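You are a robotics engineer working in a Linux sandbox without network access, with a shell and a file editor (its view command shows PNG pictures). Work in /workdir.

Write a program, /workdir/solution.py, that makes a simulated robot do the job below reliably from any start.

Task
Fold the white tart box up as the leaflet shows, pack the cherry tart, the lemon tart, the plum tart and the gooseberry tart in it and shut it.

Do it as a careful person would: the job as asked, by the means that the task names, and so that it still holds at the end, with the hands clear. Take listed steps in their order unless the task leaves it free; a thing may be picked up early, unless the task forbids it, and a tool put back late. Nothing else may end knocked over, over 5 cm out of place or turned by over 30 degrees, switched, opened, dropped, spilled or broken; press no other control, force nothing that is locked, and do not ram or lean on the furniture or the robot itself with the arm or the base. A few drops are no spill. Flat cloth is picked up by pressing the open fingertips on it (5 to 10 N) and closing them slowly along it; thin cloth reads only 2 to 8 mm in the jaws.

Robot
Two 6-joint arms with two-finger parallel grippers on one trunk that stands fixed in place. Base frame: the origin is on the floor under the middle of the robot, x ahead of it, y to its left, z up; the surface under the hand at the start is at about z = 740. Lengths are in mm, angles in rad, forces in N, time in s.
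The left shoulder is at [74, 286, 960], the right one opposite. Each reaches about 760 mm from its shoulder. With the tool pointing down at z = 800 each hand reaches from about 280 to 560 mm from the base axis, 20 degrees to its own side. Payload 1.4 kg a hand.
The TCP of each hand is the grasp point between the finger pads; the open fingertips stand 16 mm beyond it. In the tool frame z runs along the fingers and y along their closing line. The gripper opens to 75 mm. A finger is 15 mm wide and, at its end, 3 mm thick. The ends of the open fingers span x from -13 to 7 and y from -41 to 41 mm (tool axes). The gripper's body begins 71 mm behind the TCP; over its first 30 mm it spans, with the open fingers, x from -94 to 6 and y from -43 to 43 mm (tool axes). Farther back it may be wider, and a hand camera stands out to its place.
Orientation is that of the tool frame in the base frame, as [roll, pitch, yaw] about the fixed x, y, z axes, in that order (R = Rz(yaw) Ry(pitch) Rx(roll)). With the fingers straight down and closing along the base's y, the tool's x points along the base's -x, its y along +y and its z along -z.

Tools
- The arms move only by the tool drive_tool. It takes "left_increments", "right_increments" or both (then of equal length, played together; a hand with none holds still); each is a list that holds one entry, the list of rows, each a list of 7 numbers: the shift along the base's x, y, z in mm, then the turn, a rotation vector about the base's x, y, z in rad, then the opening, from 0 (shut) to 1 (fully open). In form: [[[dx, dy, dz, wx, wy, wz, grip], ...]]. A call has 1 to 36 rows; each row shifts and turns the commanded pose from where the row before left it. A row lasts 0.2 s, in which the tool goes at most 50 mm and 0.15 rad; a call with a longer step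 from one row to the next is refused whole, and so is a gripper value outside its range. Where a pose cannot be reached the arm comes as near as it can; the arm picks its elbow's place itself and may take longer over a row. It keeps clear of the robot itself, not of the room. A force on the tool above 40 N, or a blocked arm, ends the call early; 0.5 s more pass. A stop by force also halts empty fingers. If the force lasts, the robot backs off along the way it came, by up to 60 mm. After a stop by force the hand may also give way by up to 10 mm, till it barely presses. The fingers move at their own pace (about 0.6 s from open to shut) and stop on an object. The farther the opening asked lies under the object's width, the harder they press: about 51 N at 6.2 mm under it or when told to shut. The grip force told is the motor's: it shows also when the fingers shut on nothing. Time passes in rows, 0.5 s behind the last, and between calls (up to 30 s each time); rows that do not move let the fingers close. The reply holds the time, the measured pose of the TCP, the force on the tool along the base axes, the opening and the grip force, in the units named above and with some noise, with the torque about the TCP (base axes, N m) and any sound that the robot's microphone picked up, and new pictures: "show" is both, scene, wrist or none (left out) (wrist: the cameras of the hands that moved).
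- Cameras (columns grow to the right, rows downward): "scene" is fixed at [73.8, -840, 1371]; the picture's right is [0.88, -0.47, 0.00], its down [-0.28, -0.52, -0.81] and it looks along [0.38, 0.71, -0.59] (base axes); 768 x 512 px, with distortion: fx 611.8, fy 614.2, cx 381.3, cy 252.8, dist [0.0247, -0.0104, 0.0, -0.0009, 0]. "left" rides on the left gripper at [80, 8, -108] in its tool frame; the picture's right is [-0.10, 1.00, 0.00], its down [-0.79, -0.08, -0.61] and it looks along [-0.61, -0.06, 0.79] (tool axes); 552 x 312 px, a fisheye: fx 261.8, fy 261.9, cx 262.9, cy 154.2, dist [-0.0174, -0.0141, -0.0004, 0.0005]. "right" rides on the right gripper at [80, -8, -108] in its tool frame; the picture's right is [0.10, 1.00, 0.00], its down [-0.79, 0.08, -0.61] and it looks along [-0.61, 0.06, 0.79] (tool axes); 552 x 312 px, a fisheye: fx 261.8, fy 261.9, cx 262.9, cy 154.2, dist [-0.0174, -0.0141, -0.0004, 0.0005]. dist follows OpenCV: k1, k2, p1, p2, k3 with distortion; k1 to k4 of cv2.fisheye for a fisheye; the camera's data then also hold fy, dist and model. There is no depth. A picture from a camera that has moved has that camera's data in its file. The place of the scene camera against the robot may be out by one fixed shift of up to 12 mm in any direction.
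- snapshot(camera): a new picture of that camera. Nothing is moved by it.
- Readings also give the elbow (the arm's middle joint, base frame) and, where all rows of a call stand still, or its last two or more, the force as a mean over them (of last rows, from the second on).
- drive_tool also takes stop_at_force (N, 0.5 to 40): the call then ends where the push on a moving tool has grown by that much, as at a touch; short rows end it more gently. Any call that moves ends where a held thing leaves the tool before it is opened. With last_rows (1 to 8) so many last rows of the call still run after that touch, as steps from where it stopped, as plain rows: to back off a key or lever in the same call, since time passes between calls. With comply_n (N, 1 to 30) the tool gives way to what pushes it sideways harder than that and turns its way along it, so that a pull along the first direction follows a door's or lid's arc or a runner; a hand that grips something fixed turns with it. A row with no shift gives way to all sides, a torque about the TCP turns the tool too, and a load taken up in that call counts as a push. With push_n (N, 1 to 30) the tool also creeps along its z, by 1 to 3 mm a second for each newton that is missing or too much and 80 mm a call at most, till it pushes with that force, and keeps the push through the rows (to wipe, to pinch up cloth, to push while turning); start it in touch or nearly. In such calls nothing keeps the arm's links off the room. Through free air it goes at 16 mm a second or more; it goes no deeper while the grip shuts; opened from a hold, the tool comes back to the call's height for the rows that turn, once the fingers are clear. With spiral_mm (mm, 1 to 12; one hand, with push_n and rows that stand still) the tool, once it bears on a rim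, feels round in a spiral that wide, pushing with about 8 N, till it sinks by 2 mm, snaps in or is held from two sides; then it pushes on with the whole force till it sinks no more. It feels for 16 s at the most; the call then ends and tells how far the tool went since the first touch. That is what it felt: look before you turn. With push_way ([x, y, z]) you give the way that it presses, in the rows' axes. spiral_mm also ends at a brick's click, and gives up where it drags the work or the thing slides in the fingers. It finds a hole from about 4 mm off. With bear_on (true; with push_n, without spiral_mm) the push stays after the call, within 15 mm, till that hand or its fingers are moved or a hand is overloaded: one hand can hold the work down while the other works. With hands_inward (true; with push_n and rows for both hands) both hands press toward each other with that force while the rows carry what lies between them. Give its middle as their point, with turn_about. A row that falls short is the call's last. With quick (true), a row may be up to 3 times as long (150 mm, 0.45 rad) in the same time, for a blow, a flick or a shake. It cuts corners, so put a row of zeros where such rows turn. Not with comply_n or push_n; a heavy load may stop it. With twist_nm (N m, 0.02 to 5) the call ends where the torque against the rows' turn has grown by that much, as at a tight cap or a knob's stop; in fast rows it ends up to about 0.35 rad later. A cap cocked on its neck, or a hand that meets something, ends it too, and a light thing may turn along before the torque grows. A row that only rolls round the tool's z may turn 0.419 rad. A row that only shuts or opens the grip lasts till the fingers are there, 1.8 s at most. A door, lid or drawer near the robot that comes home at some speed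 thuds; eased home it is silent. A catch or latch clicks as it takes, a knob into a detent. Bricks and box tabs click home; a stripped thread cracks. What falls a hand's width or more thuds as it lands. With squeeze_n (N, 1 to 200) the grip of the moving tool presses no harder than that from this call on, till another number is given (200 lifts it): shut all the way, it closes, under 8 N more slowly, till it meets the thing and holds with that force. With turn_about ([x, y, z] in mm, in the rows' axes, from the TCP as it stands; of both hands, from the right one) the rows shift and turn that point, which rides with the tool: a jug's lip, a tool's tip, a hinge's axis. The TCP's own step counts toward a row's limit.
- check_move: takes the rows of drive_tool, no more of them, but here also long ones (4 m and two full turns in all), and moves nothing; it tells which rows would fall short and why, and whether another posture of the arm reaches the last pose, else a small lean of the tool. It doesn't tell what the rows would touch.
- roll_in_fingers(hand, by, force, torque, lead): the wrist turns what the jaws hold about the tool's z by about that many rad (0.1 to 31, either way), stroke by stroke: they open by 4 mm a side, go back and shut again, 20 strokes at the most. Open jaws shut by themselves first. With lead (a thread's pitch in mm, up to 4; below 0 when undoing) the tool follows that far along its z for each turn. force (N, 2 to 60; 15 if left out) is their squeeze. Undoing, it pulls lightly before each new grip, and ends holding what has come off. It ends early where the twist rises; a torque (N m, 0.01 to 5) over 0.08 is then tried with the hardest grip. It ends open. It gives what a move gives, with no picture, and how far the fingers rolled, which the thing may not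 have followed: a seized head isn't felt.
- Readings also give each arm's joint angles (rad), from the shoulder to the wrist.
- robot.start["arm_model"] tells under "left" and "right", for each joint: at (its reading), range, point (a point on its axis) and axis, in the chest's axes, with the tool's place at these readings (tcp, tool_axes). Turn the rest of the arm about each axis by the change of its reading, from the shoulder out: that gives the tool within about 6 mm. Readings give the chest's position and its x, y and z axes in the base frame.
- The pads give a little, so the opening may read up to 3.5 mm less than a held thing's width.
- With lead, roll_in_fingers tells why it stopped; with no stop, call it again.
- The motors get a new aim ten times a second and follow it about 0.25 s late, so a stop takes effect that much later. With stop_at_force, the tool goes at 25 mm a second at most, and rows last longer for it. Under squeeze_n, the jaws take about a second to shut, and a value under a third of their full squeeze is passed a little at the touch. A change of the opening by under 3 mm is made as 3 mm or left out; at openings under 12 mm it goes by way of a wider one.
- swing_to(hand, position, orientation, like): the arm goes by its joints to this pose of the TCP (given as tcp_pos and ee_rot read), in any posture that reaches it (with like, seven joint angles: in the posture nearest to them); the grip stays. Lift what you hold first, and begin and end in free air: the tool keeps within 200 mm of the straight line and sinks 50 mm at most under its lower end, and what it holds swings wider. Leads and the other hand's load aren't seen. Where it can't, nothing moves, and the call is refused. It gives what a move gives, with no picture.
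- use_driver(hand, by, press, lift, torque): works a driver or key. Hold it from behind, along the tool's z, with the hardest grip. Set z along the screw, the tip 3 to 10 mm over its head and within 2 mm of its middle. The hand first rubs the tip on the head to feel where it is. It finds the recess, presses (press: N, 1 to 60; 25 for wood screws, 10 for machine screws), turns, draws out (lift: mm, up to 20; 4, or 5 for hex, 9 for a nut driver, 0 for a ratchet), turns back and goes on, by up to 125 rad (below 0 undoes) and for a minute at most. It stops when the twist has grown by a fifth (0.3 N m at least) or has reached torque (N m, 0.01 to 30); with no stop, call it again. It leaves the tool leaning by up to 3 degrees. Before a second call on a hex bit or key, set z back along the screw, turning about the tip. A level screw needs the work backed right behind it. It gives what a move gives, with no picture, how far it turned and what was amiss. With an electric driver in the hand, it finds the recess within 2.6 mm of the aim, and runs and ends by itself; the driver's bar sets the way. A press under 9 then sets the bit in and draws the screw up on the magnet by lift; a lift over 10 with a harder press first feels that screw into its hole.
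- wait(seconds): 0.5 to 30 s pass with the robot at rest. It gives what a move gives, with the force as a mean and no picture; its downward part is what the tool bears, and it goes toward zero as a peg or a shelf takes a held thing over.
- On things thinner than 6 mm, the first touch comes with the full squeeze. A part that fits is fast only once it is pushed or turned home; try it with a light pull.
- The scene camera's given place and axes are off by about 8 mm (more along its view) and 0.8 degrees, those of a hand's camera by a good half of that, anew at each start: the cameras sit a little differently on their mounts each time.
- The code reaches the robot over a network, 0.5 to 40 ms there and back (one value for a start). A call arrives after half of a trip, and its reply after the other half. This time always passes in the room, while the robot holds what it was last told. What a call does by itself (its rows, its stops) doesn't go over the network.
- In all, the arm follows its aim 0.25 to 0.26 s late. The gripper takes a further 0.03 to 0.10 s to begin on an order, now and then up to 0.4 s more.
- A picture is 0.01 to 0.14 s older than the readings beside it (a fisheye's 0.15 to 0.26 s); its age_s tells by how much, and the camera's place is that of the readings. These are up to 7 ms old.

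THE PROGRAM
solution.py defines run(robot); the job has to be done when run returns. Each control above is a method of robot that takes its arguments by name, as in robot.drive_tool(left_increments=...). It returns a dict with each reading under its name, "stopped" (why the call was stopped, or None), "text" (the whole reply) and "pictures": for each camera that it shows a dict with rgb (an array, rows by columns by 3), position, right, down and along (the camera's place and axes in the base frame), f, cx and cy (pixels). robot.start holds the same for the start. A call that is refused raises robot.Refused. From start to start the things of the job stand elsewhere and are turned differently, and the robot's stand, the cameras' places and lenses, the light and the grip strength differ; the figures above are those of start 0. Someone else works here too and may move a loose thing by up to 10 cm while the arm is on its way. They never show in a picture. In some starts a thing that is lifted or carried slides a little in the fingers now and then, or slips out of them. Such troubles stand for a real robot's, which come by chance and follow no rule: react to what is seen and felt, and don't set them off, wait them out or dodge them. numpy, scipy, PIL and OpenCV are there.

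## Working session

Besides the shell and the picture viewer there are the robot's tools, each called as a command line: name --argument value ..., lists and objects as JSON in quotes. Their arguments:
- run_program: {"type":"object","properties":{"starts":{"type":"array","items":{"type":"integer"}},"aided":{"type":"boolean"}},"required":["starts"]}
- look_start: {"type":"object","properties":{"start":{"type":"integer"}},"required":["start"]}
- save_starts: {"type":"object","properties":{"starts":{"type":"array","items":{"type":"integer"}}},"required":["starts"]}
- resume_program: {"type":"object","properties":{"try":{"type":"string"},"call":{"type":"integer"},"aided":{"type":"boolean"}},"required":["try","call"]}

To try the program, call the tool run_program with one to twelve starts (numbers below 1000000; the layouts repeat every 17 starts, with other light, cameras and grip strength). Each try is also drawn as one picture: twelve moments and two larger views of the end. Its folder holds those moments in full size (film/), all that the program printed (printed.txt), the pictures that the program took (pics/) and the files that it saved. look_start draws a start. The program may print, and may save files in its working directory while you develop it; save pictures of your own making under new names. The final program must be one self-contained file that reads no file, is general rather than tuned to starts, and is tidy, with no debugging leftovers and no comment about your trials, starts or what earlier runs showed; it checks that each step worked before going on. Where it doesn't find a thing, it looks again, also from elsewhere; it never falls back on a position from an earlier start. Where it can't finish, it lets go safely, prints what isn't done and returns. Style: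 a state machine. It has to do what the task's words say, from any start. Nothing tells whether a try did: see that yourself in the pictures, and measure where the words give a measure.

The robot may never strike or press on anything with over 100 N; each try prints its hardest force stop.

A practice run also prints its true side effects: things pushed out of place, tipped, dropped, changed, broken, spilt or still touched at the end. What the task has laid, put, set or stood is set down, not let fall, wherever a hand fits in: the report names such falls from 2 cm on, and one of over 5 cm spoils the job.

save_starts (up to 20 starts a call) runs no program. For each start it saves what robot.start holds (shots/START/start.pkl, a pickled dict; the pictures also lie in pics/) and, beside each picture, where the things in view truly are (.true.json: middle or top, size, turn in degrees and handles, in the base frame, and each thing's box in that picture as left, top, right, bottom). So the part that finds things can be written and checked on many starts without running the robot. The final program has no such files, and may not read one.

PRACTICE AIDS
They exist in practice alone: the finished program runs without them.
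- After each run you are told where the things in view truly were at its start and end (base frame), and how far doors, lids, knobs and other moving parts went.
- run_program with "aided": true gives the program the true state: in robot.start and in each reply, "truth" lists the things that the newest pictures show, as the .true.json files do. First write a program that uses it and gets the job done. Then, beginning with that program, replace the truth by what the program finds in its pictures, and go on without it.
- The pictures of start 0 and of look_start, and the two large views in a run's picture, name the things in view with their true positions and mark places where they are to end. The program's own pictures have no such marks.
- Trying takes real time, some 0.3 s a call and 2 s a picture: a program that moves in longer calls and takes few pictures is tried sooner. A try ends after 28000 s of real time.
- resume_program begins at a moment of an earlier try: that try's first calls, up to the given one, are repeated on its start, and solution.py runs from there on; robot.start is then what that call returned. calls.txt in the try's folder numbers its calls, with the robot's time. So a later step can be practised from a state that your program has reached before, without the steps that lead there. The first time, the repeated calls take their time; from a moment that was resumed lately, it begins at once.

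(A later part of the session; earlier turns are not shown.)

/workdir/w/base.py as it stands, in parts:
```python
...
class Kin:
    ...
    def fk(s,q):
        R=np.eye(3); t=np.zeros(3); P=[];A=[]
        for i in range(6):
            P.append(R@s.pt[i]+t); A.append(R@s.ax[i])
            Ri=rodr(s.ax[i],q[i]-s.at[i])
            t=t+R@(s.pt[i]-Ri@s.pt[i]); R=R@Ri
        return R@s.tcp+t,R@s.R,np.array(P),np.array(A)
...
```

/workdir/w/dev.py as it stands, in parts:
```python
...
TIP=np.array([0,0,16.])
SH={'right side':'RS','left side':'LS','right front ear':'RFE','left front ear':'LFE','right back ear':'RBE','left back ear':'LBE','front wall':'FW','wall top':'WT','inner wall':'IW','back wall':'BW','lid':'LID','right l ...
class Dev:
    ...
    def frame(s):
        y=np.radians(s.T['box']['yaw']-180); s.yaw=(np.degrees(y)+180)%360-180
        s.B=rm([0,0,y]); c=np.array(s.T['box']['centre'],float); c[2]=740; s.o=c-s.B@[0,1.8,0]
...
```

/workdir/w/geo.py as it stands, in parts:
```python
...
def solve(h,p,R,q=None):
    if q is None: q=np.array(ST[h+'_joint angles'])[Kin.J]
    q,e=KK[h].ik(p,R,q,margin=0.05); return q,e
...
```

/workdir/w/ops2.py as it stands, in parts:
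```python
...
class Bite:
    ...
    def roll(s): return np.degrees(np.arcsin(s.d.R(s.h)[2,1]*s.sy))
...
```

```bash
cd /workdir; cat w/mont.py; python w/mont.py 4 0.62 shots/{0,1,2,3,4,5,6,7,8,9,10,11,12,13,15,16}/pics/000_left.png; cp w/m.png w/m1.png;  python w/mont.py 4 0.48 shots/{0,1,2,3,4,5,6,7,8,9,10,11,12,13,15,16}/pics/000_scene.png; cat shots/0/pics/000_left.json; python - <<'E'
import pickle
s=pickle.load(open('/workdir/shots/0/start.pkl','rb')); print(s.keys()); print({k:(v if k!='rgb' else v.shape) for k,v in s['pictures']['left'].items()})
E
```

```text
import sys
from PIL import Image, ImageDraw
def mont(files,out,cols=2,scale=1.0,size=None):
    ims=[Image.open(f).convert('RGB') for f in files]
    if size is None: size=(int(max(i.width for i in ims)*scale),int(max(i.height for i in ims)*scale))
    rows=(len(ims)+cols-1)//cols
    W=Image.new('RGB',(size[0]*cols,size[1]*rows))
    for k,(im,f) in enumerate(zip(ims,files)):
        s=min(size[0]/im.width,size[1]/im.height)
        im=im.resize((int(im.width*s),int(im.height*s)),Image.LANCZOS)
        ImageDraw.Draw(im).text((3,3),f.split('/')[-1],fill=(0,255,0))
        W.paste(im,((k%cols)*size[0],(k//cols)*size[1]))
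    W.save(out)
if __name__=='__main__':
    mont(sys.argv[3:],'/workdir/w/m.png',int(sys.argv[1]),float(sys.argv[2]))
{"position": [189.8, 49.3, 1060.3], "right": [0.1001, 0.995, -0.0041], "down": [0.78, -0.0759, 0.6212], "along": [0.6178, -0.0654, -0.7836], "f": 261.8, "cx": 262.9, "cy": 154.2, "fy": 261.9, "dist": [-0.0174, -0.0141, -0.0004, 0.0005], "model": "fisheye", "age_s": 0.206}dict_keys(['stopped', 'text', 't', 'left_tcp_pos', 'left_ee_rot', 'left_force', 'left_torque', 'left_opening', 'left_grip_force', 'left_joint angles', 'left_elbow', 'right_tcp_pos', 'right_ee_rot', 'right_force', 'right_torque', 'right_opening', 'right_grip_force', 'right_joint angles', 'right_elbow', 'chest position', 'chest axes', 'pictures', 'arm_model'])
{'position': array([ 189.8,   49.3, 1060.3]), 'right': array([ 0.1001,  0.995 , -0.0041]), 'down': array([ 0.78  , -0.0759,  0.6212]), 'along': array([ 0.6178, -0.0654, -0.7836]), 'f': 261.8, 'cx': 262.9, 'cy': 154.2, 'fy': 261.9, 'dist': array([-0.0174, -0.0141, -0.0004,  0.0005]), 'model': 'fisheye', 'age_s': 0.206, 'rgb': (312, 552, 3)}
```

View /workdir/w/m1.png

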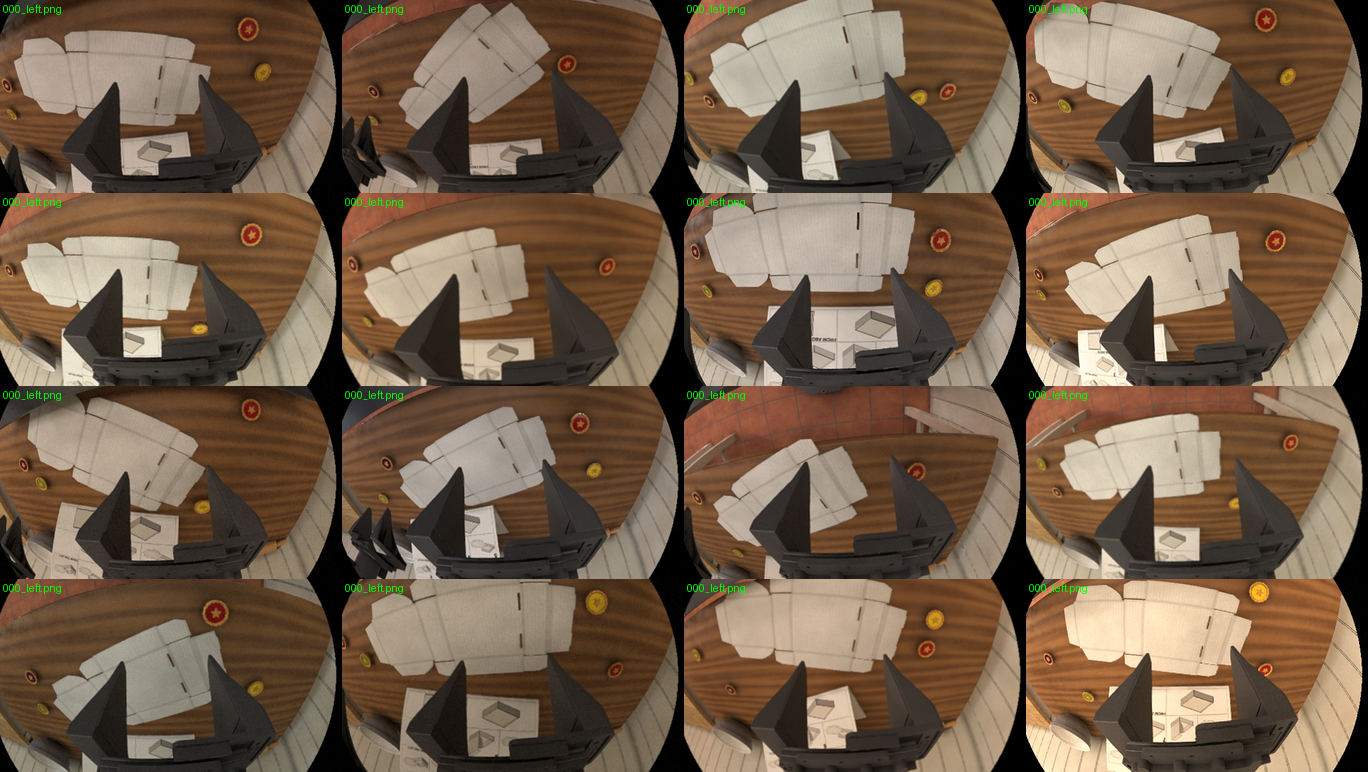

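View /workdir/w/m.png

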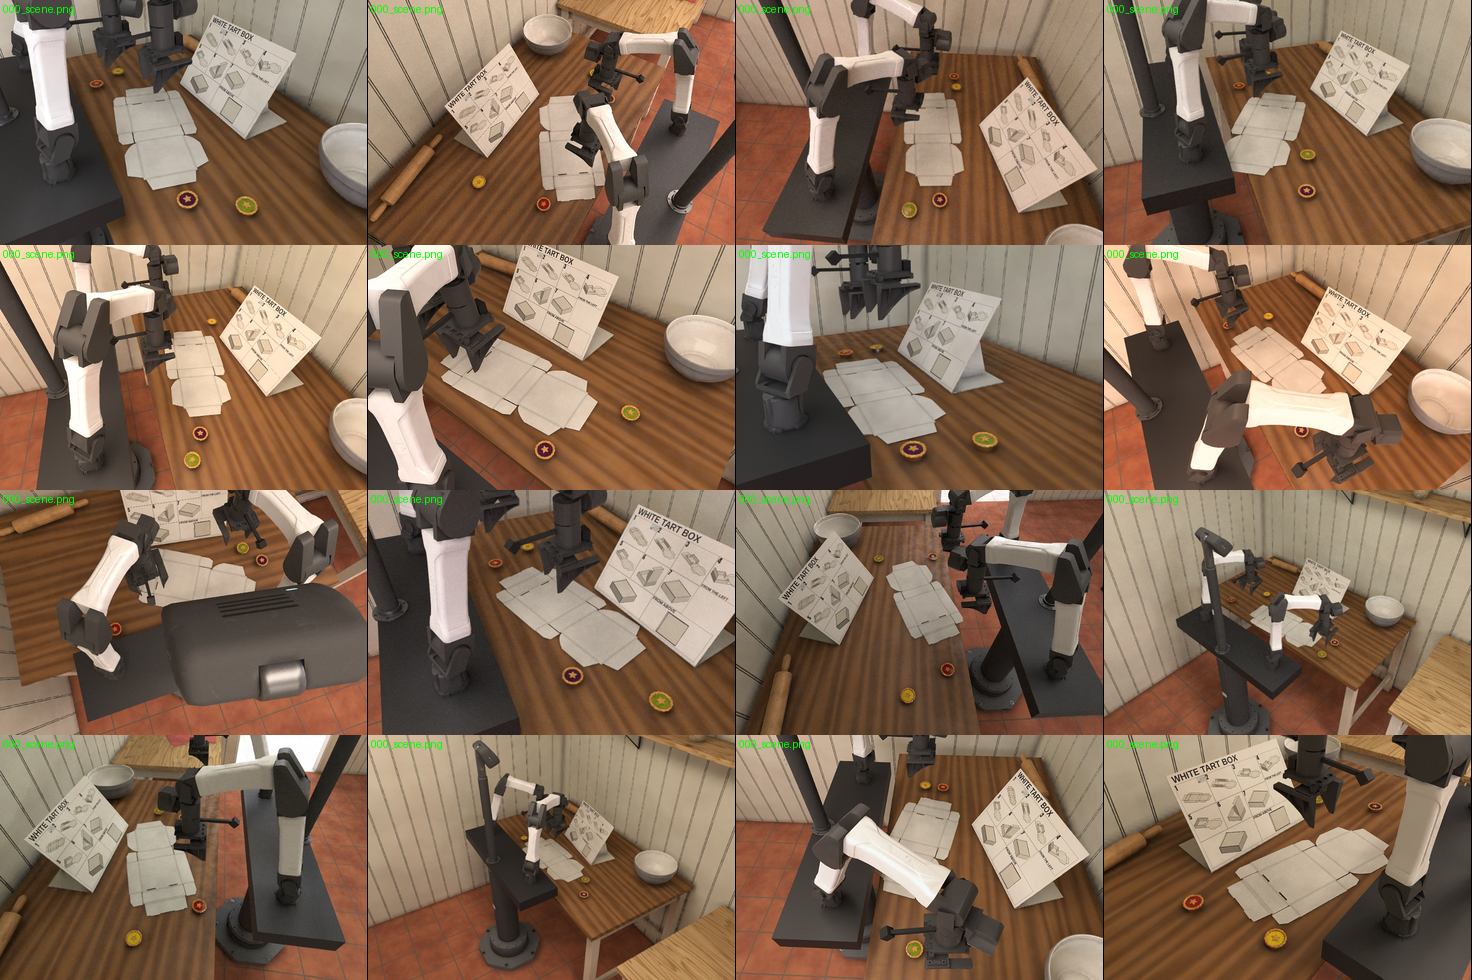

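```bash
cd /workdir/w; cat > vis.py <<'E'
import numpy as np, cv2
UP=np.array([0,0,1.])
def rot(w): return cv2.Rodrigues(np.array(w,float))[0]
def unit(v): return v/(np.linalg.norm(v,axis=-1,keepdims=True)+1e-12)
CARD=3.0
def both_ends(half): return half+[(-u,v) for u,v in half[::-1]]
def blank():
    P={'floor':(None,None,both_ends([(81.5,-84.8),(81.5,88.2)])),
       'front':('floor',(0,1),both_ends([(81,88.2),(81,139.2)])),
       'rim':('front',(0,1),both_ends([(80,139.2),(80,146.3)])),
       'inner':('rim',(0,1),both_ends([(79.5,146.3),(76.3,196.3),(61.5,196.3),(60,199.3),(29.5,199.3),(28,196.3)])),
       'back':('floor',(0,-1),both_ends([(81,-84.8),(81,-135.8)])),
       'lid':('back',(0,-1),both_ends([(77,-135.8),(77,-298.8)])),
       'flap':('lid',(0,-1),both_ends([(73,-298.8),(61,-342)]))}
    for n,s in (('near',-1),('far',1)):
        m=lambda pts:[(s*u,v) for u,v in pts]
        P[n+' side']=('floor',(s,0),m([(81.5,85),(133,85),(133,-81.3),(81.5,-81.3)]))
        P[n+' front ear']=(n+' side',(0,1),m([(84,85),(84,145),(122,145),(131.3,126),(131.3,85)]))
        P[n+' back ear']=(n+' side',(0,-1),m([(84,-81.3),(84,-139.3),(122,-139.3),(131.3,-122.3),(131.3,-81.3)]))
        P[n+' wing']=('lid',(s,0),m([(77,-291),(121,-276),(121,-188),(117,-172),(108,-157),(95,-146),(77,-141)]))
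    return P
class Panel:
    def __init__(s,i,name,parent,out,outline):
        s.i=i; s.name=name; s.parent=parent; s.outline=np.c_[outline,np.zeros(len(outline))]
        if parent is not None: s.out=np.array([*out,0.]); s.hinge=s.outline[0]; s.axis=np.cross(s.out,UP)
B=blank(); NAMES=list(B); IX={n:i for i,n in enumerate(NAMES)}; NP=len(NAMES)
PANELS=[Panel(i,n,IX.get(B[n][0]),*B[n][1:]) for i,n in enumerate(NAMES)]
CHAIN=np.eye(NP)
for p in PANELS[1:]: CHAIN[p.i]+=CHAIN[p.parent]
def panel_frames(angles):
    R=np.tile(np.eye(3),(NP,1,1)); t=np.tile(UP*CARD/2,(NP,1))
    for p in PANELS[1:]:
        R[p.i]=R[p.parent]@rot(p.axis*angles[p.i]); t[p.i]=t[p.parent]+(R[p.parent]-R[p.i])@p.hinge
    return R,t
def edge_samples(step=7.):
    S=[]
    for p in PANELS:
        o=p.outline; turn=np.sign(np.cross(o,np.roll(o,-1,0))[:,2].sum())
        for a,b in zip(o,np.roll(o,-1,0)):
            n=int(round(np.linalg.norm(b-a)/step)); e=unit(b-a)
            for k in range(n):
                x=a+(b-a)*(k+0.5)/n
                if any(c.parent==p.i and abs((x-c.hinge)@c.out)<0.1 and (x-c.outline[0])@(x-c.outline[-1])<0 for c in PANELS[1:]): continue
                crease=p.parent is not None and abs((x-p.hinge)@p.out)<0.1
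                S.append((p.i,int(crease),*x,*e,*(np.cross(e,UP)*turn)))
    for u in (-57,-51,-45,-39,-33,33,39,45,51,57): S.append((0,2,u,81.2,0,1,0,0,0,1,0))
    S=np.array(S); return S[:,0].astype(int),S[:,1].astype(int),S[:,2:5],S[:,5:8],S[:,8:11]
OWNER,KIND,SPOT,ALONG,OUTWARD=edge_samples()
def inside(poly,x):
    a=poly[:,None,:2]; b=np.roll(a,-1,0)
    cross=(a[...,1]>x[:,1])!=(b[...,1]>x[:,1])
    return (cross&(x[:,0]<a[...,0]+(x[:,1]-a[...,1])*(b[...,0]-a[...,0])/(b[...,1]-a[...,1]+1e-12))).sum(0)%2==1
def first_hit(frames,eye,X):
    """For each ray from eye through X: the panel met first (-1 for none) and how far along, X being at 1."""
    best=np.full(len(X),np.inf); who=np.full(len(X),-1)
    for p,R,t in zip(PANELS,*frames):
        e=(eye-t)@R; d=(X-eye)@R
        k=(np.sign(e[2])*CARD/2-e[2])/np.where(np.abs(d[:,2])<1e-9,1e-9,d[:,2])
        hit=(k>0)&(k<best)&inside(p.outline,e+k[:,None]*d)
        best[hit]=k[hit]; who[hit]=p.i
    return who,best
class View:
    def __init__(s,pic):
        s.pic=pic; s.rgb=pic['rgb']; s.h,s.w=s.rgb.shape[:2]
        f=cv2.GaussianBlur(s.rgb.astype(np.float32),(0,0),0.7)+4
        s.log=np.log(f); lum=s.log.mean(2); warm=s.log[...,0]-s.log[...,2]
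        bright=lum>np.percentile(lum,88); s.cast=np.percentile(warm[bright],30); s.white=np.median(lum[bright])
        s.lum=lum-s.white; s.warm=warm-s.cast
        s.dark=(s.lum<-0.75)&(s.warm<0.3)
        s.card=np.clip((0.5-s.warm)/0.25,0,1)*np.clip((s.lum+0.95)/0.3,0,1)
        s.masked=cv2.dilate(cv2.morphologyEx(s.dark.astype(np.uint8),cv2.MORPH_OPEN,np.ones((5,5),np.uint8)),np.ones((7,7),np.uint8)).astype(np.float32)
    def project(s,c):
        p=s.pic; k=p['dist']; r=np.hypot(c[...,0],c[...,1])+1e-9; a=np.arctan2(r,c[...,2]); a2=np.minimum(a*a,2.6)
        g=a*(1+a2*(k[0]+a2*(k[1]+a2*(k[2]+a2*k[3]))))/r
        return np.stack([p['f']*c[...,0]*g+p['cx'],p['fy']*c[...,1]*g+p['cy']],-1)
    def rays(s,px):
        p=s.pic; k=p['dist']; m=(np.asarray(px,float)-[p['cx'],p['cy']])/[p['f'],p['fy']]; r=np.linalg.norm(m,axis=-1)+1e-9; a=r.copy()
        for _ in range(8): a2=a*a; a=r/(1+a2*(k[0]+a2*(k[1]+a2*(k[2]+a2*k[3]))))
        return np.concatenate([m*(np.sin(a)/r)[...,None],np.cos(a)[...,None]],-1)
    def sample(s,img,px,border=0):
        px=np.asarray(px,np.float32); q=px.reshape(-1,px.shape[-2],2) if px.ndim>2 else px[None]
        return cv2.remap(np.asarray(img,np.float32),q[...,0],q[...,1],cv2.INTER_LINEAR,borderMode=cv2.BORDER_CONSTANT,borderValue=border).reshape(px.shape[:-1])
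def visible_edges(view,R,eye,angles):
    """R, eye: the camera's axes (columns) and place in the carton's frame."""
    fr=panel_frames(angles); PR=fr[0][OWNER]; on=lambda v:np.einsum('nij,nj->ni',PR,v)
    X=on(SPOT)+fr[1][OWNER]; e=on(ALONG); o=on(OUTWARD); n=PR[:,:,2]; ray=unit(X-eye)
    across=unit(np.cross(e,ray)); across*=np.sign((across*o).sum(1))[:,None]
    facing=-np.sign((ray*n).sum(1)); cut=KIND==0
    side=np.where(cut,np.sign((across*n).sum(1)),facing); off=side[:,None]*UP*CARD/2
    X=X+on(off); dist=np.linalg.norm(X-eye,axis=1)[:,None]
    _,k=first_hit(fr,eye,X-0.6*o); seen=(1-k)*dist[:,0]<3+CARD/np.maximum(np.abs((ray*n).sum(1)),0.15)
    gap=dist/view.pic['f']
    near,k=first_hit(fr,eye,X+across*gap*2); far,_=first_hit(fr,eye,X+across*gap*5)
    free=(near<0)&(far<0)
    kind=np.where(free,0,np.where(cut,1,np.where((np.abs(angles[OWNER])<0.3)|(KIND==2),2,3)))
    seen&=~((kind==1)&(((k-1)*dist[:,0]<6)|(near<0)))&(np.abs((ray*e).sum(1))<0.95)
    px=view.project((X-eye)@R); t=unit(view.project((X+e-eye)@R)-px); m=np.c_[-t[:,1],t[:,0]]
    m*=np.sign(((view.project((X+across-eye)@R)-px)*m).sum(1))[:,None]
    seen&=view.sample(view.masked,px,1)<0.5
    i=np.flatnonzero(seen); return i,(SPOT+off)[i],kind[i],px[i],m[i]
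def edge_evidence(view,kind,px,m,reach):
    k=np.arange(-reach-4,reach+5); t=np.c_[m[:,1],-m[:,0]]
    line=px[:,None]+k[None,:,None]*m[:,None]
    prof=lambda img,b=0:sum(view.sample(img,line+j*t[:,None],b) for j in (-2,0,2))/3
    cut=lambda a,j:a[:,4+j:a.shape[1]-4+j]
    lum=prof(np.exp(view.lum)); card=prof(view.card); hid=prof(view.masked,1)
    step=cut(lum,-1)-cut(lum,1); level=np.maximum(cut(lum,-2),cut(lum,2))+1e-3
    rim=np.clip(step/level,0,None)*(cut(card,-3)-cut(card,3)).clip(0,1)/0.15
    plain=np.abs(step)/level*np.maximum(cut(card,-3),cut(card,3))/0.06
    groove=(np.minimum(cut(lum,-4),cut(lum,4))-cut(lum,0)).clip(0)/level*np.minimum(cut(card,-4),cut(card,4))/0.05
    e=np.choose(kind[:,None],[rim,plain,groove,np.maximum(plain,groove)])*(cut(hid,0)<0.1)
    a,b,c=e[:,:-2],e[:,1:-1],e[:,2:]
    peak=np.where((b>a)&(b>=c),b,0); top=np.argsort(-peak,1)[:,:4]; g=lambda x:np.take_along_axis(x,top,1)
    at=top+1-reach+0.5*(g(a)-g(c))/np.minimum(g(a)-2*g(b)+g(c),-1e-6)
    return at.clip(-reach,reach),np.tanh(g(peak))**2
NOISE=np.array([0.6,1.2,1.0,1.5])
def fit(view,R0,eye0,angles0,cov,rounds=(40,20,10,6,4)):
    """Gauss-Newton fit of the camera's turn and shift and the fold angles; cov is their prior spread."""
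    y=np.zeros(6+NP); prior=np.linalg.inv(cov); P=cov
    for reach in rounds:
        R=rot(y[:3])@R0; eye=eye0+y[3:6]; angles=angles0+y[6:]
        i,spot,kind,px,m=visible_edges(view,R,eye,angles)
        if len(i)<10: return y*0,prior*0,0,None
        at,strength=edge_evidence(view,kind,px,m,reach)
        FR,Ft=panel_frames(angles); X=np.einsum('nij,nj->ni',FR[OWNER[i]],spot)+Ft[OWNER[i]]
        g=np.stack([((view.project((X+d-eye)@R)-px)*m).sum(1) for d in np.eye(3)*0.1],1)*10
        J=np.zeros((len(i),6+NP)); J[:,:3]=-np.cross(X-eye,g); J[:,3:6]=-g
        for p in PANELS[1:]:
            J[:,6+p.i]=CHAIN[OWNER[i],p.i]*(np.cross(FR[p.i]@p.axis,X-FR[p.i]@p.hinge-Ft[p.i])*g).sum(1)
        d=np.zeros(6+NP); own=np.sqrt(np.einsum('ni,ij,nj->n',J,cov,J))
        for width in reach*np.array([0.6,0.45,0.35,0.25,0.2]):
            sg=np.hypot(NOISE[kind],np.minimum(width,own))[:,None]; r=at-(J@d)[:,None]
            like=strength*np.exp(-0.5*(r/sg)**2); total=like.sum(1)+0.08
            w=like.sum(1)/total/sg[:,0]**2/3; r=(like*r).sum(1)/(like.sum(1)+1e-9)
            info=J.T@(J*w[:,None]); d=d+np.linalg.solve(info+prior,J.T@(w*r)-prior@(y+d))
        y=y+d
    good=(strength*(np.abs(at-(J@d)[:,None])<2)).max(1)
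    return y,info,good[kind==0].mean() if (kind==0).any() else 0,dict(i=i,kind=kind,px=px+(J@d)[:,None]*m,m=m,good=good,r=r)
def draw(view,dbg,k=2):
    im=cv2.resize(view.rgb[:,:,::-1],None,fx=k,fy=k,interpolation=cv2.INTER_CUBIC).copy()
    if dbg:
        for p,c,g in zip(dbg['px'],dbg['kind'],dbg['good']):
            cv2.circle(im,tuple(int(x) for x in (p+0.5)*k-0.5+0.5),2 if g<0.4 else 1,(0,0,255) if g<0.4 else [(0,255,0),(255,0,0),(255,255,0),(255,0,255)][c],-1)
    return im
E
cat > t2.py <<'E'
from vis import *
import pickle,time,sys
np.set_printoptions(suppress=True,precision=1,linewidth=200)
out=[];ims=[]
for s in (0,5):
    D=pickle.load(open(f'/workdir/runs/030_start{s}/pics.pkl','rb'))
    import json; T=[t for t in json.load(open(f'/workdir/shots/{s}/pics/000_scene.true.json'))['things'] if t['name']=='white tart box'][0]
    Bx=rot(UP*np.radians(T['yaw']-180)); o=np.array([*T['centre'][:2],740])-Bx@[0,1.8,0]
    for k,x in enumerate(D):
        for h in ('left','right'):
            p=x[h]; v=View(p); R=Bx.T@np.array([p['right'],p['down'],p['along']]).T; eye=Bx.T@(p['position']-o)
            cov=np.diag(np.r_[[0.06]*3,[10]*3,[1e-3]*NP]**2); t=time.time()
            y,info,q,dbg=fit(v,R,eye,np.zeros(NP),cov)
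            out.append(dict(s=s,k=k,h=h,y=y,q=q,info=info,R=R,eye=eye,B=Bx,o=o,r=x['r'],pic=p,dbg=dbg)); ims.append(draw(v,dbg,1))
            if k<8: print(s,k,h[0],np.degrees(y[:3]),y[3:6],'q %.2f'%q,dbg and len(dbg['i']),'%.2fs'%(time.time()-t))
pickle.dump(out,open('pnp.pkl','wb'))
cv2.imwrite('m.png',np.vstack([np.hstack(ims[i:i+3]) for i in range(0,12,3)]))
E
python t2.py
```

```text
0 0 l [0.8 2.3 0.4] [3.5 7.7 4.8] q 0.89 329 0.04s
0 0 r [ 2.4 -2.5 -2.4] [-9.5 -0.5 -0.6] q 0.91 337 0.04s
0 1 l [1.4 1.4 0.3] [-0.4  6.8  2.3] q 0.95 317 0.04s
0 1 r [ 1.2 -1.9 -2.2] [-9.5 -4.2  3.1] q 0.82 309 0.04s
0 2 l [0.1 2.3 0.5] [ 2.7 10.2  1.4] q 0.84 302 0.04s
0 2 r [ 0.6 -3.2 -2.4] [-9.4  3.1 -0.6] q 0.93 383 0.04s
0 3 l [-0.6  2.1  0.7] [-2.3  5.8 -3.2] q 0.95 491 0.04s
0 3 r [ 0.6 -1.8 -3.1] [-7.  -2.1 -2.4] q 0.92 287 0.04s
0 4 l [-0.3  2.3  0.4] [ 3.4 10.1  0.2] q 0.93 298 0.04s
0 4 r [ 1.5 -2.6 -2.5] [-8.4 -0.1 -1.2] q 0.90 302 0.04s
0 5 l [1.5 2.8 0.7] [1.  6.4 0.4] q 0.88 456 0.04s
0 5 r [ 1.4 -3.  -2.6] [-10.2  -0.3   0.1] q 0.94 352 0.04s
0 6 l [0.2 2.2 0.3] [ 3.2 12.6 -0.8] q 0.91 321 0.04s
0 6 r [ 2.6 -3.2 -2. ] [-8.8  8.5 -2.2] q 0.98 330 0.04s
0 7 l [1.8 1.4 0.8] [-1.9 10.3 -1. ] q 0.94 440 0.04s
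0 7 r [ 1.4 -1.6 -3.3] [-11.5  -7.3   3.5] q 0.86 315 0.04s
5 0 l [1.3 2.  2. ] [ 4.5 -3.2 -7.1] q 0.92 274 0.04s
5 0 r [-3.1 -2.6 -1.5] [-10.1   4.    6. ] q 0.95 323 0.04s
5 1 l [2.3 1.7 0.1] [ 5.2 -6.  -2.8] q 0.85 260 0.04s
5 1 r [-2.1 -4.4 -1.4] [-14.3   5.1   0.6] q 0.89 357 0.04s
5 2 l [1.9 2.  1.9] [ 8.1  0.8 -7.8] q 0.93 462 0.05s
5 2 r [-1.1 -5.2 -1.6] [-11.   10.3  -4. ] q 0.92 406 0.04s
5 3 l [2.3 2.  1. ] [ 7.9  2.3 -4.6] q 0.90 323 0.04s
5 3 r [-2.2 -5.2 -1.1] [-10.2  11.8  -5.5] q 0.91 403 0.04s
5 4 l [1.7 1.4 1.7] [ 7.3  2.3 -4. ] q 0.93 363 0.04s
5 4 r [-2.6 -4.7 -0.6] [-11.6   1.7   6. ] q 0.82 215 0.03s
5 5 l [1.6 2.5 0.8] [ 3.8 -5.  -3.5] q 0.92 326 0.04s
5 5 r [-2.7 -3.5 -1.2] [-8.4  9.  -0.8] q 0.91 425 0.05s
5 6 l [2.3 2.1 1.4] [ 7.6 -2.8 -5.3] q 0.91 432 0.05s
5 6 r [-0.5 -6.5 -1.2] [-12.   12.5 -10.7] q 0.92 458 0.05s
5 7 l [2.  2.7 1.1] [ 0.4 -8.2 -1.7] q 0.91 370 0.04s
5 7 r [-3.5 -3.8 -1.5] [-12.3  11.   -3.9] q 0.92 454 0.05s
```

View /workdir/w/m.png

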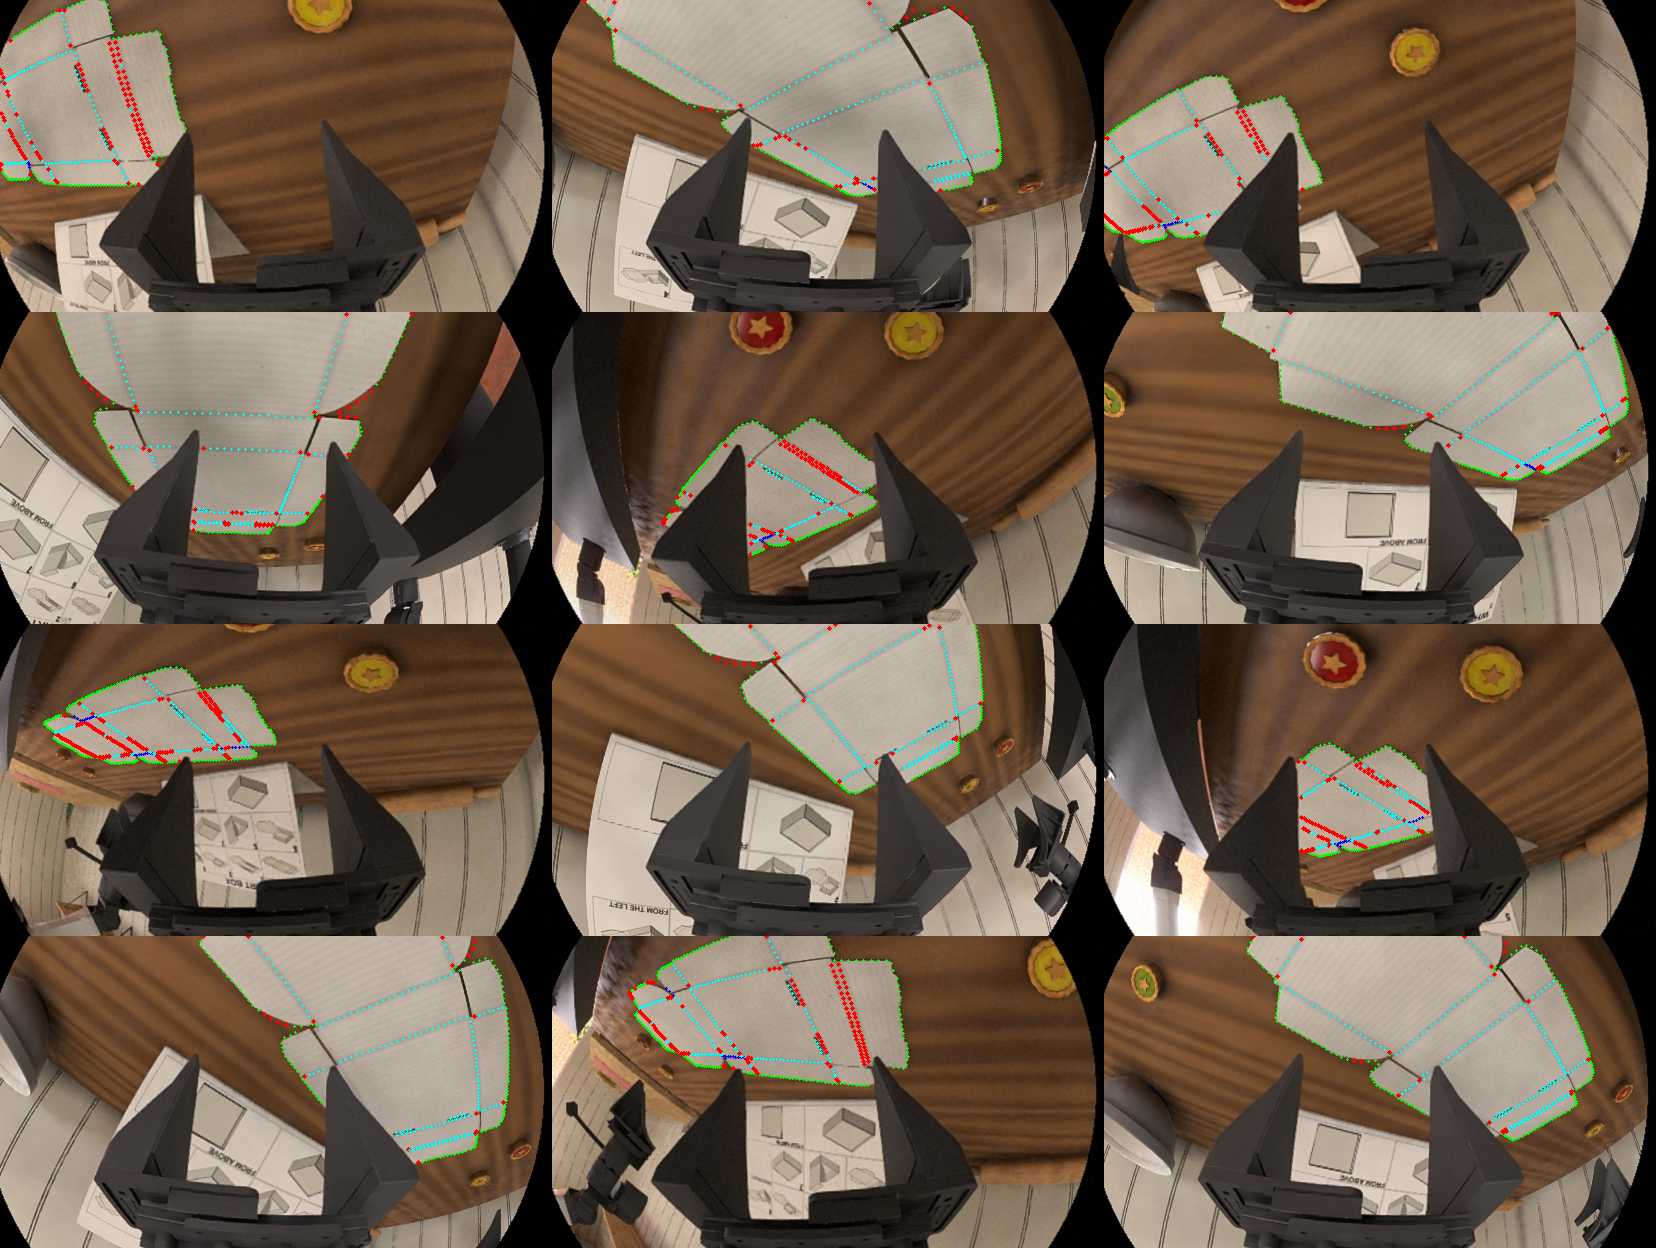

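```bash
cd /workdir/w; cat > t3.py <<'E'
from vis import *
import pickle
D=pickle.load(open('pnp.pkl','rb'))
K=3; us=np.arange(-145,145,1/K); vs=np.arange(-355,210,1/K)
U,V=np.meshgrid(us,vs,indexing='ij'); X=np.stack([U,V,U*0+2],-1)
acc=np.zeros(U.shape+(3,)); W=np.zeros(U.shape)
for d in D:
    if d['q']<0.85: continue
    v=View(d['pic']); R=rot(d['y'][:3])@d['R']; eye=d['eye']+d['y'][3:6]
    px=v.project((X-eye)@R); dist=np.linalg.norm(X-eye,axis=-1)
    w=(v.sample(v.masked,px,1)<0.1)*(eye[2]/dist)**6/dist**4
    for c in range(3): acc[...,c]+=w*v.sample(v.rgb[...,c],px)/np.exp(v.white)*200
    W+=w
im=(acc/W[...,None]).clip(0,255).astype(np.uint8)[...,::-1].copy()
for p in PANELS:
    for a in p.outline: cv2.circle(im,(int((a[1]-vs[0])*K),int((a[0]-us[0])*K)),2,(0,0,255),-1)
cv2.imwrite('m.png',im)
g=(acc/W[...,None])[...,2]; 
def edge(p,dirv,n=12):
    t=np.arange(-n,n,0.1); q=np.array(p)+t[:,None]*np.array(dirv); z=cv2.remap(g.astype(np.float32),((q[:,1]-vs[0])*K).astype(np.float32)[None],((q[:,0]-us[0])*K).astype(np.float32)[None],cv2.INTER_LINEAR)[0]
    m=(z[:10].mean()+z[-10:].mean())/2; return q[np.argmax(z<m)].round(1).tolist()
for s in (1,-1):
    print([edge((s*u,v),(0,1)) for u,v in ((82,-141),(90,-144),(98,-149),(106,-158))],[edge((s*u,v),(s,0)) for u,v in ((112,-168),(116,-178),(119,-188),(120,-200),(120,-230),(120,-270))],[edge((s*u,v),(0,-1),6) for u,v in ((83,-289),(115,-278))])
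    print('flap',[edge((s*u,v),(s,0),6) for u,v in ((71,-305),(62,-337),(76,-295))],edge((s*30,-342),(0,-1)),'side',[edge((s*133,v),(s,0),6) for v in (-110,-90,-60,0,60,95,115)],'ear',edge((s*105,145),(0,1)),edge((s*110,-139),(0,-1),5),[edge((s*127,v),(s,0),6) for v in (132,141,-127,-135)],'inner',[edge((s*78,v),(s,0),5) for v in (155,190)],[edge((s*u,197),(0,1),6) for u in (10,45,70)])
E
python t3.py
cat > t4.py <<'E'
from vis import *
from base import Kin,Rot
import pickle
from scipy.optimize import least_squares
np.set_printoptions(suppress=True,precision=1,linewidth=200)
D=[d for d in pickle.load(open('pnp.pkl','rb')) if d['q']>0.8]
rv=lambda R:cv2.Rodrigues(R)[0].ravel()
for s in (0,5):
  st=pickle.load(open(f'/workdir/shots/{s}/start.pkl','rb'))
  for h in ('left','right'):
    K=Kin(st,h); X=[d for d in D if d['s']==s and d['h']==h]; A=[];Y=[]; fke=[]; mounts=[]
    for d in X:
        q=np.array(d['r'][h+'_joint angles'])[Kin.J]; p,R,P,Ax=K.fk(q); pr=np.array(d['r'][h+'_tcp_pos']); Rr=Rot.from_euler('xyz',d['r'][h+'_ee_rot']).as_matrix()
        fke.append(np.r_[p-pr,np.degrees(rv(R@Rr.T))]); mounts.append(np.r_[Rr.T@(d['pic']['position']-pr),np.degrees(rv(Rr.T@d['B']@d['R']))])
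        eye=d['pic']['position']; tip=pr+Rr@[0,0,16]
        w=d['B']@d['y'][:3]; t=d['B']@d['y'][3:6]+np.cross(w,tip-eye)
        Jq=np.vstack([Ax.T,np.cross(Ax,tip-P).T]); Jm=np.block([[Rr,np.zeros((3,3))],[np.cross(Rr.T,tip-eye).T,Rr]])
        Jb=np.c_[np.r_[UP,np.cross(UP,tip-d['o'])],np.eye(6)[:,3:]]
        com=pr+Rr@[-40,0,-130]; g=np.array([np.cross(com-P[i],-UP)@Ax[i] for i in range(6)])/300
        A.append(np.c_[Jq,Jm,Jb,(Jq*g)[:,1:5]]); Y.append(np.r_[w,t])
    sc=np.tile([1/0.006]*3+[1/1.2]*3,len(X)); A=np.vstack(A); Y=np.concatenate(Y)
    print(s,h,len(X),'fk',np.abs(fke).max(0),'mount',np.mean(mounts,0),np.std(mounts,0))
    for name,pr_ in (('q',[.04]*6+[1e-6]*6+[.006,.5,.5,.5]+[1e-6]*4),('q+m',[.04]*6+[.008]*3+[4]*3+[.006,.5,.5,.5]+[1e-6]*4),('q+m+g',[.04]*6+[.008]*3+[4]*3+[.006,.5,.5,.5]+[.03]*4)):
        x=np.linalg.solve((A*sc[:,None]).T@(A*sc[:,None])+np.diag(1/np.array(pr_)**2),(A*sc[:,None]).T@(Y*sc)); r=(Y-A@x).reshape(-1,6)
        print('  ',name,'res',np.degrees(r[:,:3].std(0)),r[:,3:].std(0),'q',np.degrees(x[:6]),'m',np.degrees(x[6:9]),x[9:12],'g',np.degrees(x[16:]))
    print('   raw',np.degrees(Y.reshape(-1,6)[:,:3].std(0)),Y.reshape(-1,6)[:,3:].std(0),Y.reshape(-1,6)[:,3:].mean(0))
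E
python t4.py
```

```text
[[82.0, -143.3], [90.0, -154.0], [98.0, -153.3], [106.0, -160.7]] [[110.8, -168.0], [116.3, -178.0], [121.2, -188.0], [121.5, -200.0], [121.6, -230.0], [121.9, -270.0]] [[83.0, -290.5], [115.0, -277.7]]
flap [[71.9, -305.0], [63.1, -337.0], [78.9, -295.0]] [30.0, -342.1] side [[132.2, -110.0], [132.0, -90.0], [134.0, -60.0], [134.0, 0.0], [134.1, 60.0], [132.2, 95.0], [132.4, 115.0]] ear [105.0, 145.8] [110.0, -139.2] [[129.3, 132.0], [124.9, 141.0], [128.1, -127.0], [124.1, -135.0]] inner [[79.5, 155.0], [77.7, 190.0]] [[10.0, 196.5], [45.0, 199.7], [70.0, 196.8]]
[[-82.0, -142.6], [-90.0, -154.7], [-98.0, -154.8], [-106.0, -163.3]] [[-109.2, -168.0], [-115.3, -178.0], [-120.5, -188.0], [-120.9, -200.0], [-120.9, -230.0], [-121.2, -270.0]] [[-83.0, -290.6], [-115.0, -277.8]]
flap [[-71.4, -305.0], [-62.3, -337.0], [-79.9, -295.0]] [-30.0, -342.6] side [[-131.1, -110.0], [-131.2, -90.0], [-133.2, -60.0], [-133.3, 0.0], [-133.5, 60.0], [-132.1, 95.0], [-132.1, 115.0]] ear [-105.0, 145.3] [-110.0, -139.2] [[-128.9, 132.0], [-124.4, 141.0], [-127.0, -127.0], [-123.1, -135.0]] inner [[-79.1, 155.0], [-77.1, 190.0]] [[-10.0, 196.4], [-45.0, 199.6], [-70.0, 196.6]]
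0 left 12 fk [0.4 0.6 0.5 0.1 0.1 0.1] mount [  80.6    7.9 -107.9  -28.4  -31.4   91.7] [0.1 0.3 0.2 0.  0.  0. ]
   q res [0.7 0.5 0.2] [3.1 1.4 1.7] q [-1.  -0.2  0.7  1.2  1.   1.1] m [-0. -0. -0.] [ 0.  0. -0.] g [-0.  0.  0.  0.]
   q+m res [0.4 0.4 0.2] [2.1 1.4 1.4] q [-0.3  0.2  0.1  2.   0.7  1.3] m [-0.7 -0.5 -0.2] [ 2.   4.3 -0.5] g [-0.  0.  0.  0.]
   q+m+g res [0.3 0.5 0.1] [1.3 1.5 0.5] q [-0.3  2.2 -1.5  2.2  1.   0.9] m [-0.4 -0.8 -0.1] [2.6 4.  0. ] g [-1.2  0.9  2.8 -0.2]
   raw [0.7 0.6 0.3] [3.  2.4 3.3] [ 1.9  9.9 -2.9]
0 right 16 fk [0.5 0.4 0.5 0.1 0.1 0.1] mount [  80.    -7.4 -106.9  -30.5  -27.7   81.1] [0.3 0.3 0.2 0.  0.  0. ]
   q res [0.3 0.5 0.4] [1.3 2.4 2.1] q [ 0.  -2.4  2.3 -2.9  0.5  1.8] m [-0. -0. -0.] [ 0.  0. -0.] g [ 0.  0. -0.  0.]
   q+m res [0.2 0.3 0.4] [1.1 1.6 1.6] q [ 0.3 -1.1  1.7 -2.9  0.9  2.1] m [-0.1 -1.   0.1] [ 3.5  0.4 -4.5] g [ 0.  0. -0.  0.]
   q+m+g res [0.2 0.3 0.4] [1.2 1.5 1.1] q [ 0.2 -3.   1.9 -2.9  0.8  2.1] m [-0.  -0.9  0.1] [ 3.3  0.8 -4.3] g [ 1.6 -0.  -0.3  0.5]
   raw [0.6 0.8 0.4] [1.3 3.1 1.8] [-1.7  0.3  4.7]
5 left 15 fk [0.4 0.5 0.6 0.1 0.1 0.1] mount [  79.7    8.5 -107.8  -28.4  -31.4   91.8] [0.3 0.2 0.3 0.  0.  0. ]
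   q res [0.3 0.3 0.4] [1.4 4.9 2.1] q [-0.   1.8 -0.5  0.9  1.6  1.6] m [-0. -0. -0.] [-0.  0.  0.] g [-0.  0.  0. -0.]
   q+m res [0.3 0.3 0.3] [1.4 1.2 1.5] q [ 0.1  0.6 -0.1  1.8  1.5  1.1] m [-0.2  0.1 -0.1] [-7.4  2.6  7.9] g [-0.  0.  0.  0.]
   q+m+g res [0.2 0.3 0.3] [1.2 1.2 1.2] q [ 0.   1.8 -1.   1.9  1.5  0.9] m [-0.1  0.  -0.1] [-7.2  2.6  8.2] g [-0.8  0.6  0.3 -0.3]
   raw [0.5 0.6 0.5] [1.9 5.2 2.5] [ 4.5  3.8 -8.9]
5 right 16 fk [0.5 0.4 0.5 0.1 0.1 0.1] mount [  79.7   -7.8 -106.9  -30.6  -27.7   81.1] [0.2 0.3 0.1 0.  0.  0. ]
   q res [0.3 0.7 0.4] [1.2 4.3 2.7] q [ 2.3 -2.7  3.2 -4.1  4.2  1.7] m [-0. -0. -0.] [ 0.  0. -0.] g [0. 0. 0. 0.]
   q+m res [0.3 0.4 0.3] [1.2 1.5 1.6] q [ 2.1 -1.5  1.9 -3.7  4.8  1.6] m [-0.7 -0.8 -0.1] [ 7.3  3.8 -1.7] g [ 0. -0.  0. -0.]
   q+m+g res [0.3 0.3 0.3] [1.3 1.5 1.4] q [ 2.1 -2.3  2.3 -3.6  4.8  1.6] m [-0.7 -0.8 -0.1] [ 7.3  3.8 -1. ] g [ 0.5 -0.5  1.2  0.1]
   raw [1.  1.3 0.5] [2.3 5.1 2.7] [-3.3  2.1  3.4]
```

View /workdir/w/m.png

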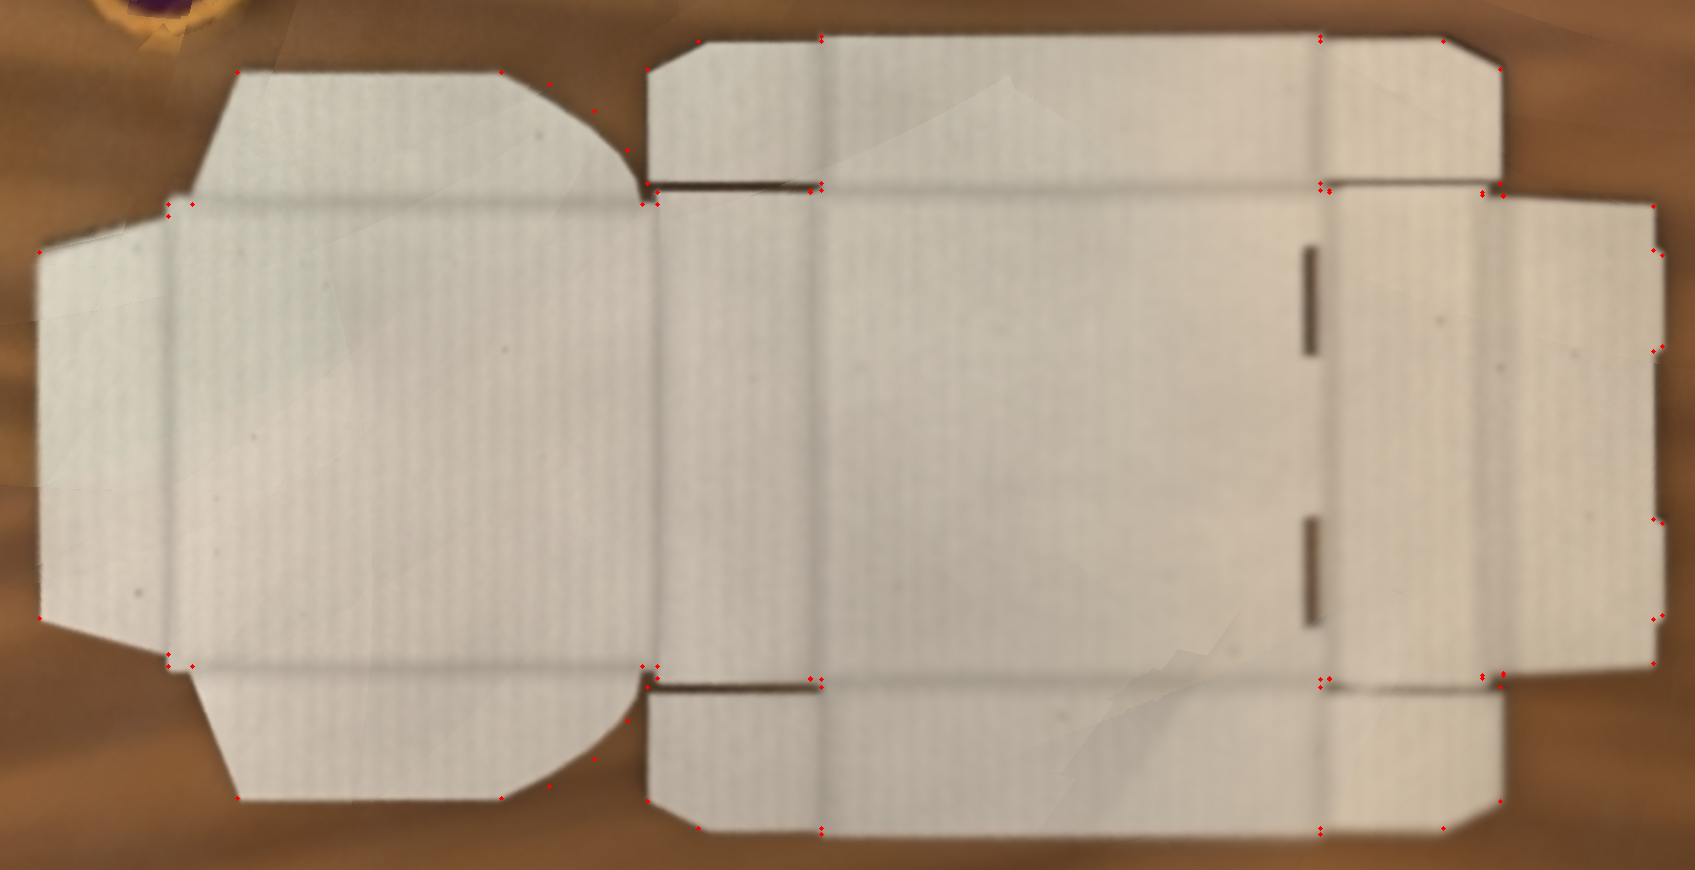

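```bash
cd /workdir/w; python - <<'E'
s=open('vis.py').read()
s=s.replace("(77,-291),(121,-276),(121,-188),(117,-172),(108,-157),(95,-146),(77,-141)","(77.5,-292),(121.3,-275.3),(121.3,-189),(110,-168),(101,-156.5),(92,-147.5),(84,-143.3),(77.5,-141.5)")
s=s.replace("(77,-135.8),(77,-298.8)","(77.5,-135.8),(77.5,-298.8)").replace("(61,-342)","(61.3,-342.3)").replace("(133,85),(133,-81.3)","(133.6,85),(133.6,-81.3)")
s=s.replace("(84,145),(122,145),(131.3,126),(131.3,85)","(84,145.5),(122.3,145.5),(132,126),(132,85)").replace("(122,-139.3),(131.3,-122.3),(131.3,-81.3)","(122,-139.3),(131.7,-119),(131.7,-81.3)")
s=s.replace("(76.3,196.3),(61.5,196.3),(60,199.3),(29.5,199.3),(28,196.3)","(77,196.5),(61.5,196.5),(60,199.6),(29.5,199.6),(28,196.5)").replace("u,81.2,0","u,82,0")
open('vis.py','w').write(s)
E
python t2.py >/dev/null; python t4.py | grep 'q+m '
cat > t5.py <<'E'
from vis import *
import pickle
D=pickle.load(open('pnp.pkl','rb')); ims=[]
for s in (0,5):
  for h in ('left','right'):
    m=np.max([d['pic']['rgb'].astype(np.float32).mean(2) for d in D if d['s']==s and d['h']==h],0)
    ims.append(cv2.resize(m[95:235,130:410].astype(np.uint8),None,fx=3,fy=3,interpolation=cv2.INTER_CUBIC))
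cv2.imwrite('m.png',np.vstack([np.hstack(ims[:2]),np.hstack(ims[2:])]))
E
python t5.py
```

```text
   q+m res [0.4 0.4 0.2] [2.2 1.4 1.3] q [-0.3  0.   0.2  1.9  0.8  1.3] m [-0.6 -0.5 -0.2] [ 2.4  4.1 -0.6] g [-0.  0.  0.  0.]
   q+m res [0.2 0.3 0.4] [1.3 1.7 1.5] q [ 0.2 -1.1  1.7 -2.8  0.9  2.1] m [-0.1 -1.   0.1] [ 3.8  0.5 -4.7] g [ 0.  0. -0.  0.]
   q+m res [0.3 0.3 0.3] [1.4 1.2 1.3] q [ 0.   0.5 -0.   1.8  1.5  1.1] m [-0.2  0.  -0.1] [-7.1  2.5  7.5] g [-0.  0.  0. -0.]
   q+m res [0.3 0.4 0.3] [1.1 1.6 1.5] q [ 2.1 -1.5  1.9 -3.7  4.8  1.6] m [-0.6 -0.8 -0.1] [ 7.6  3.9 -2.1] g [ 0. -0.  0. -0.]
```

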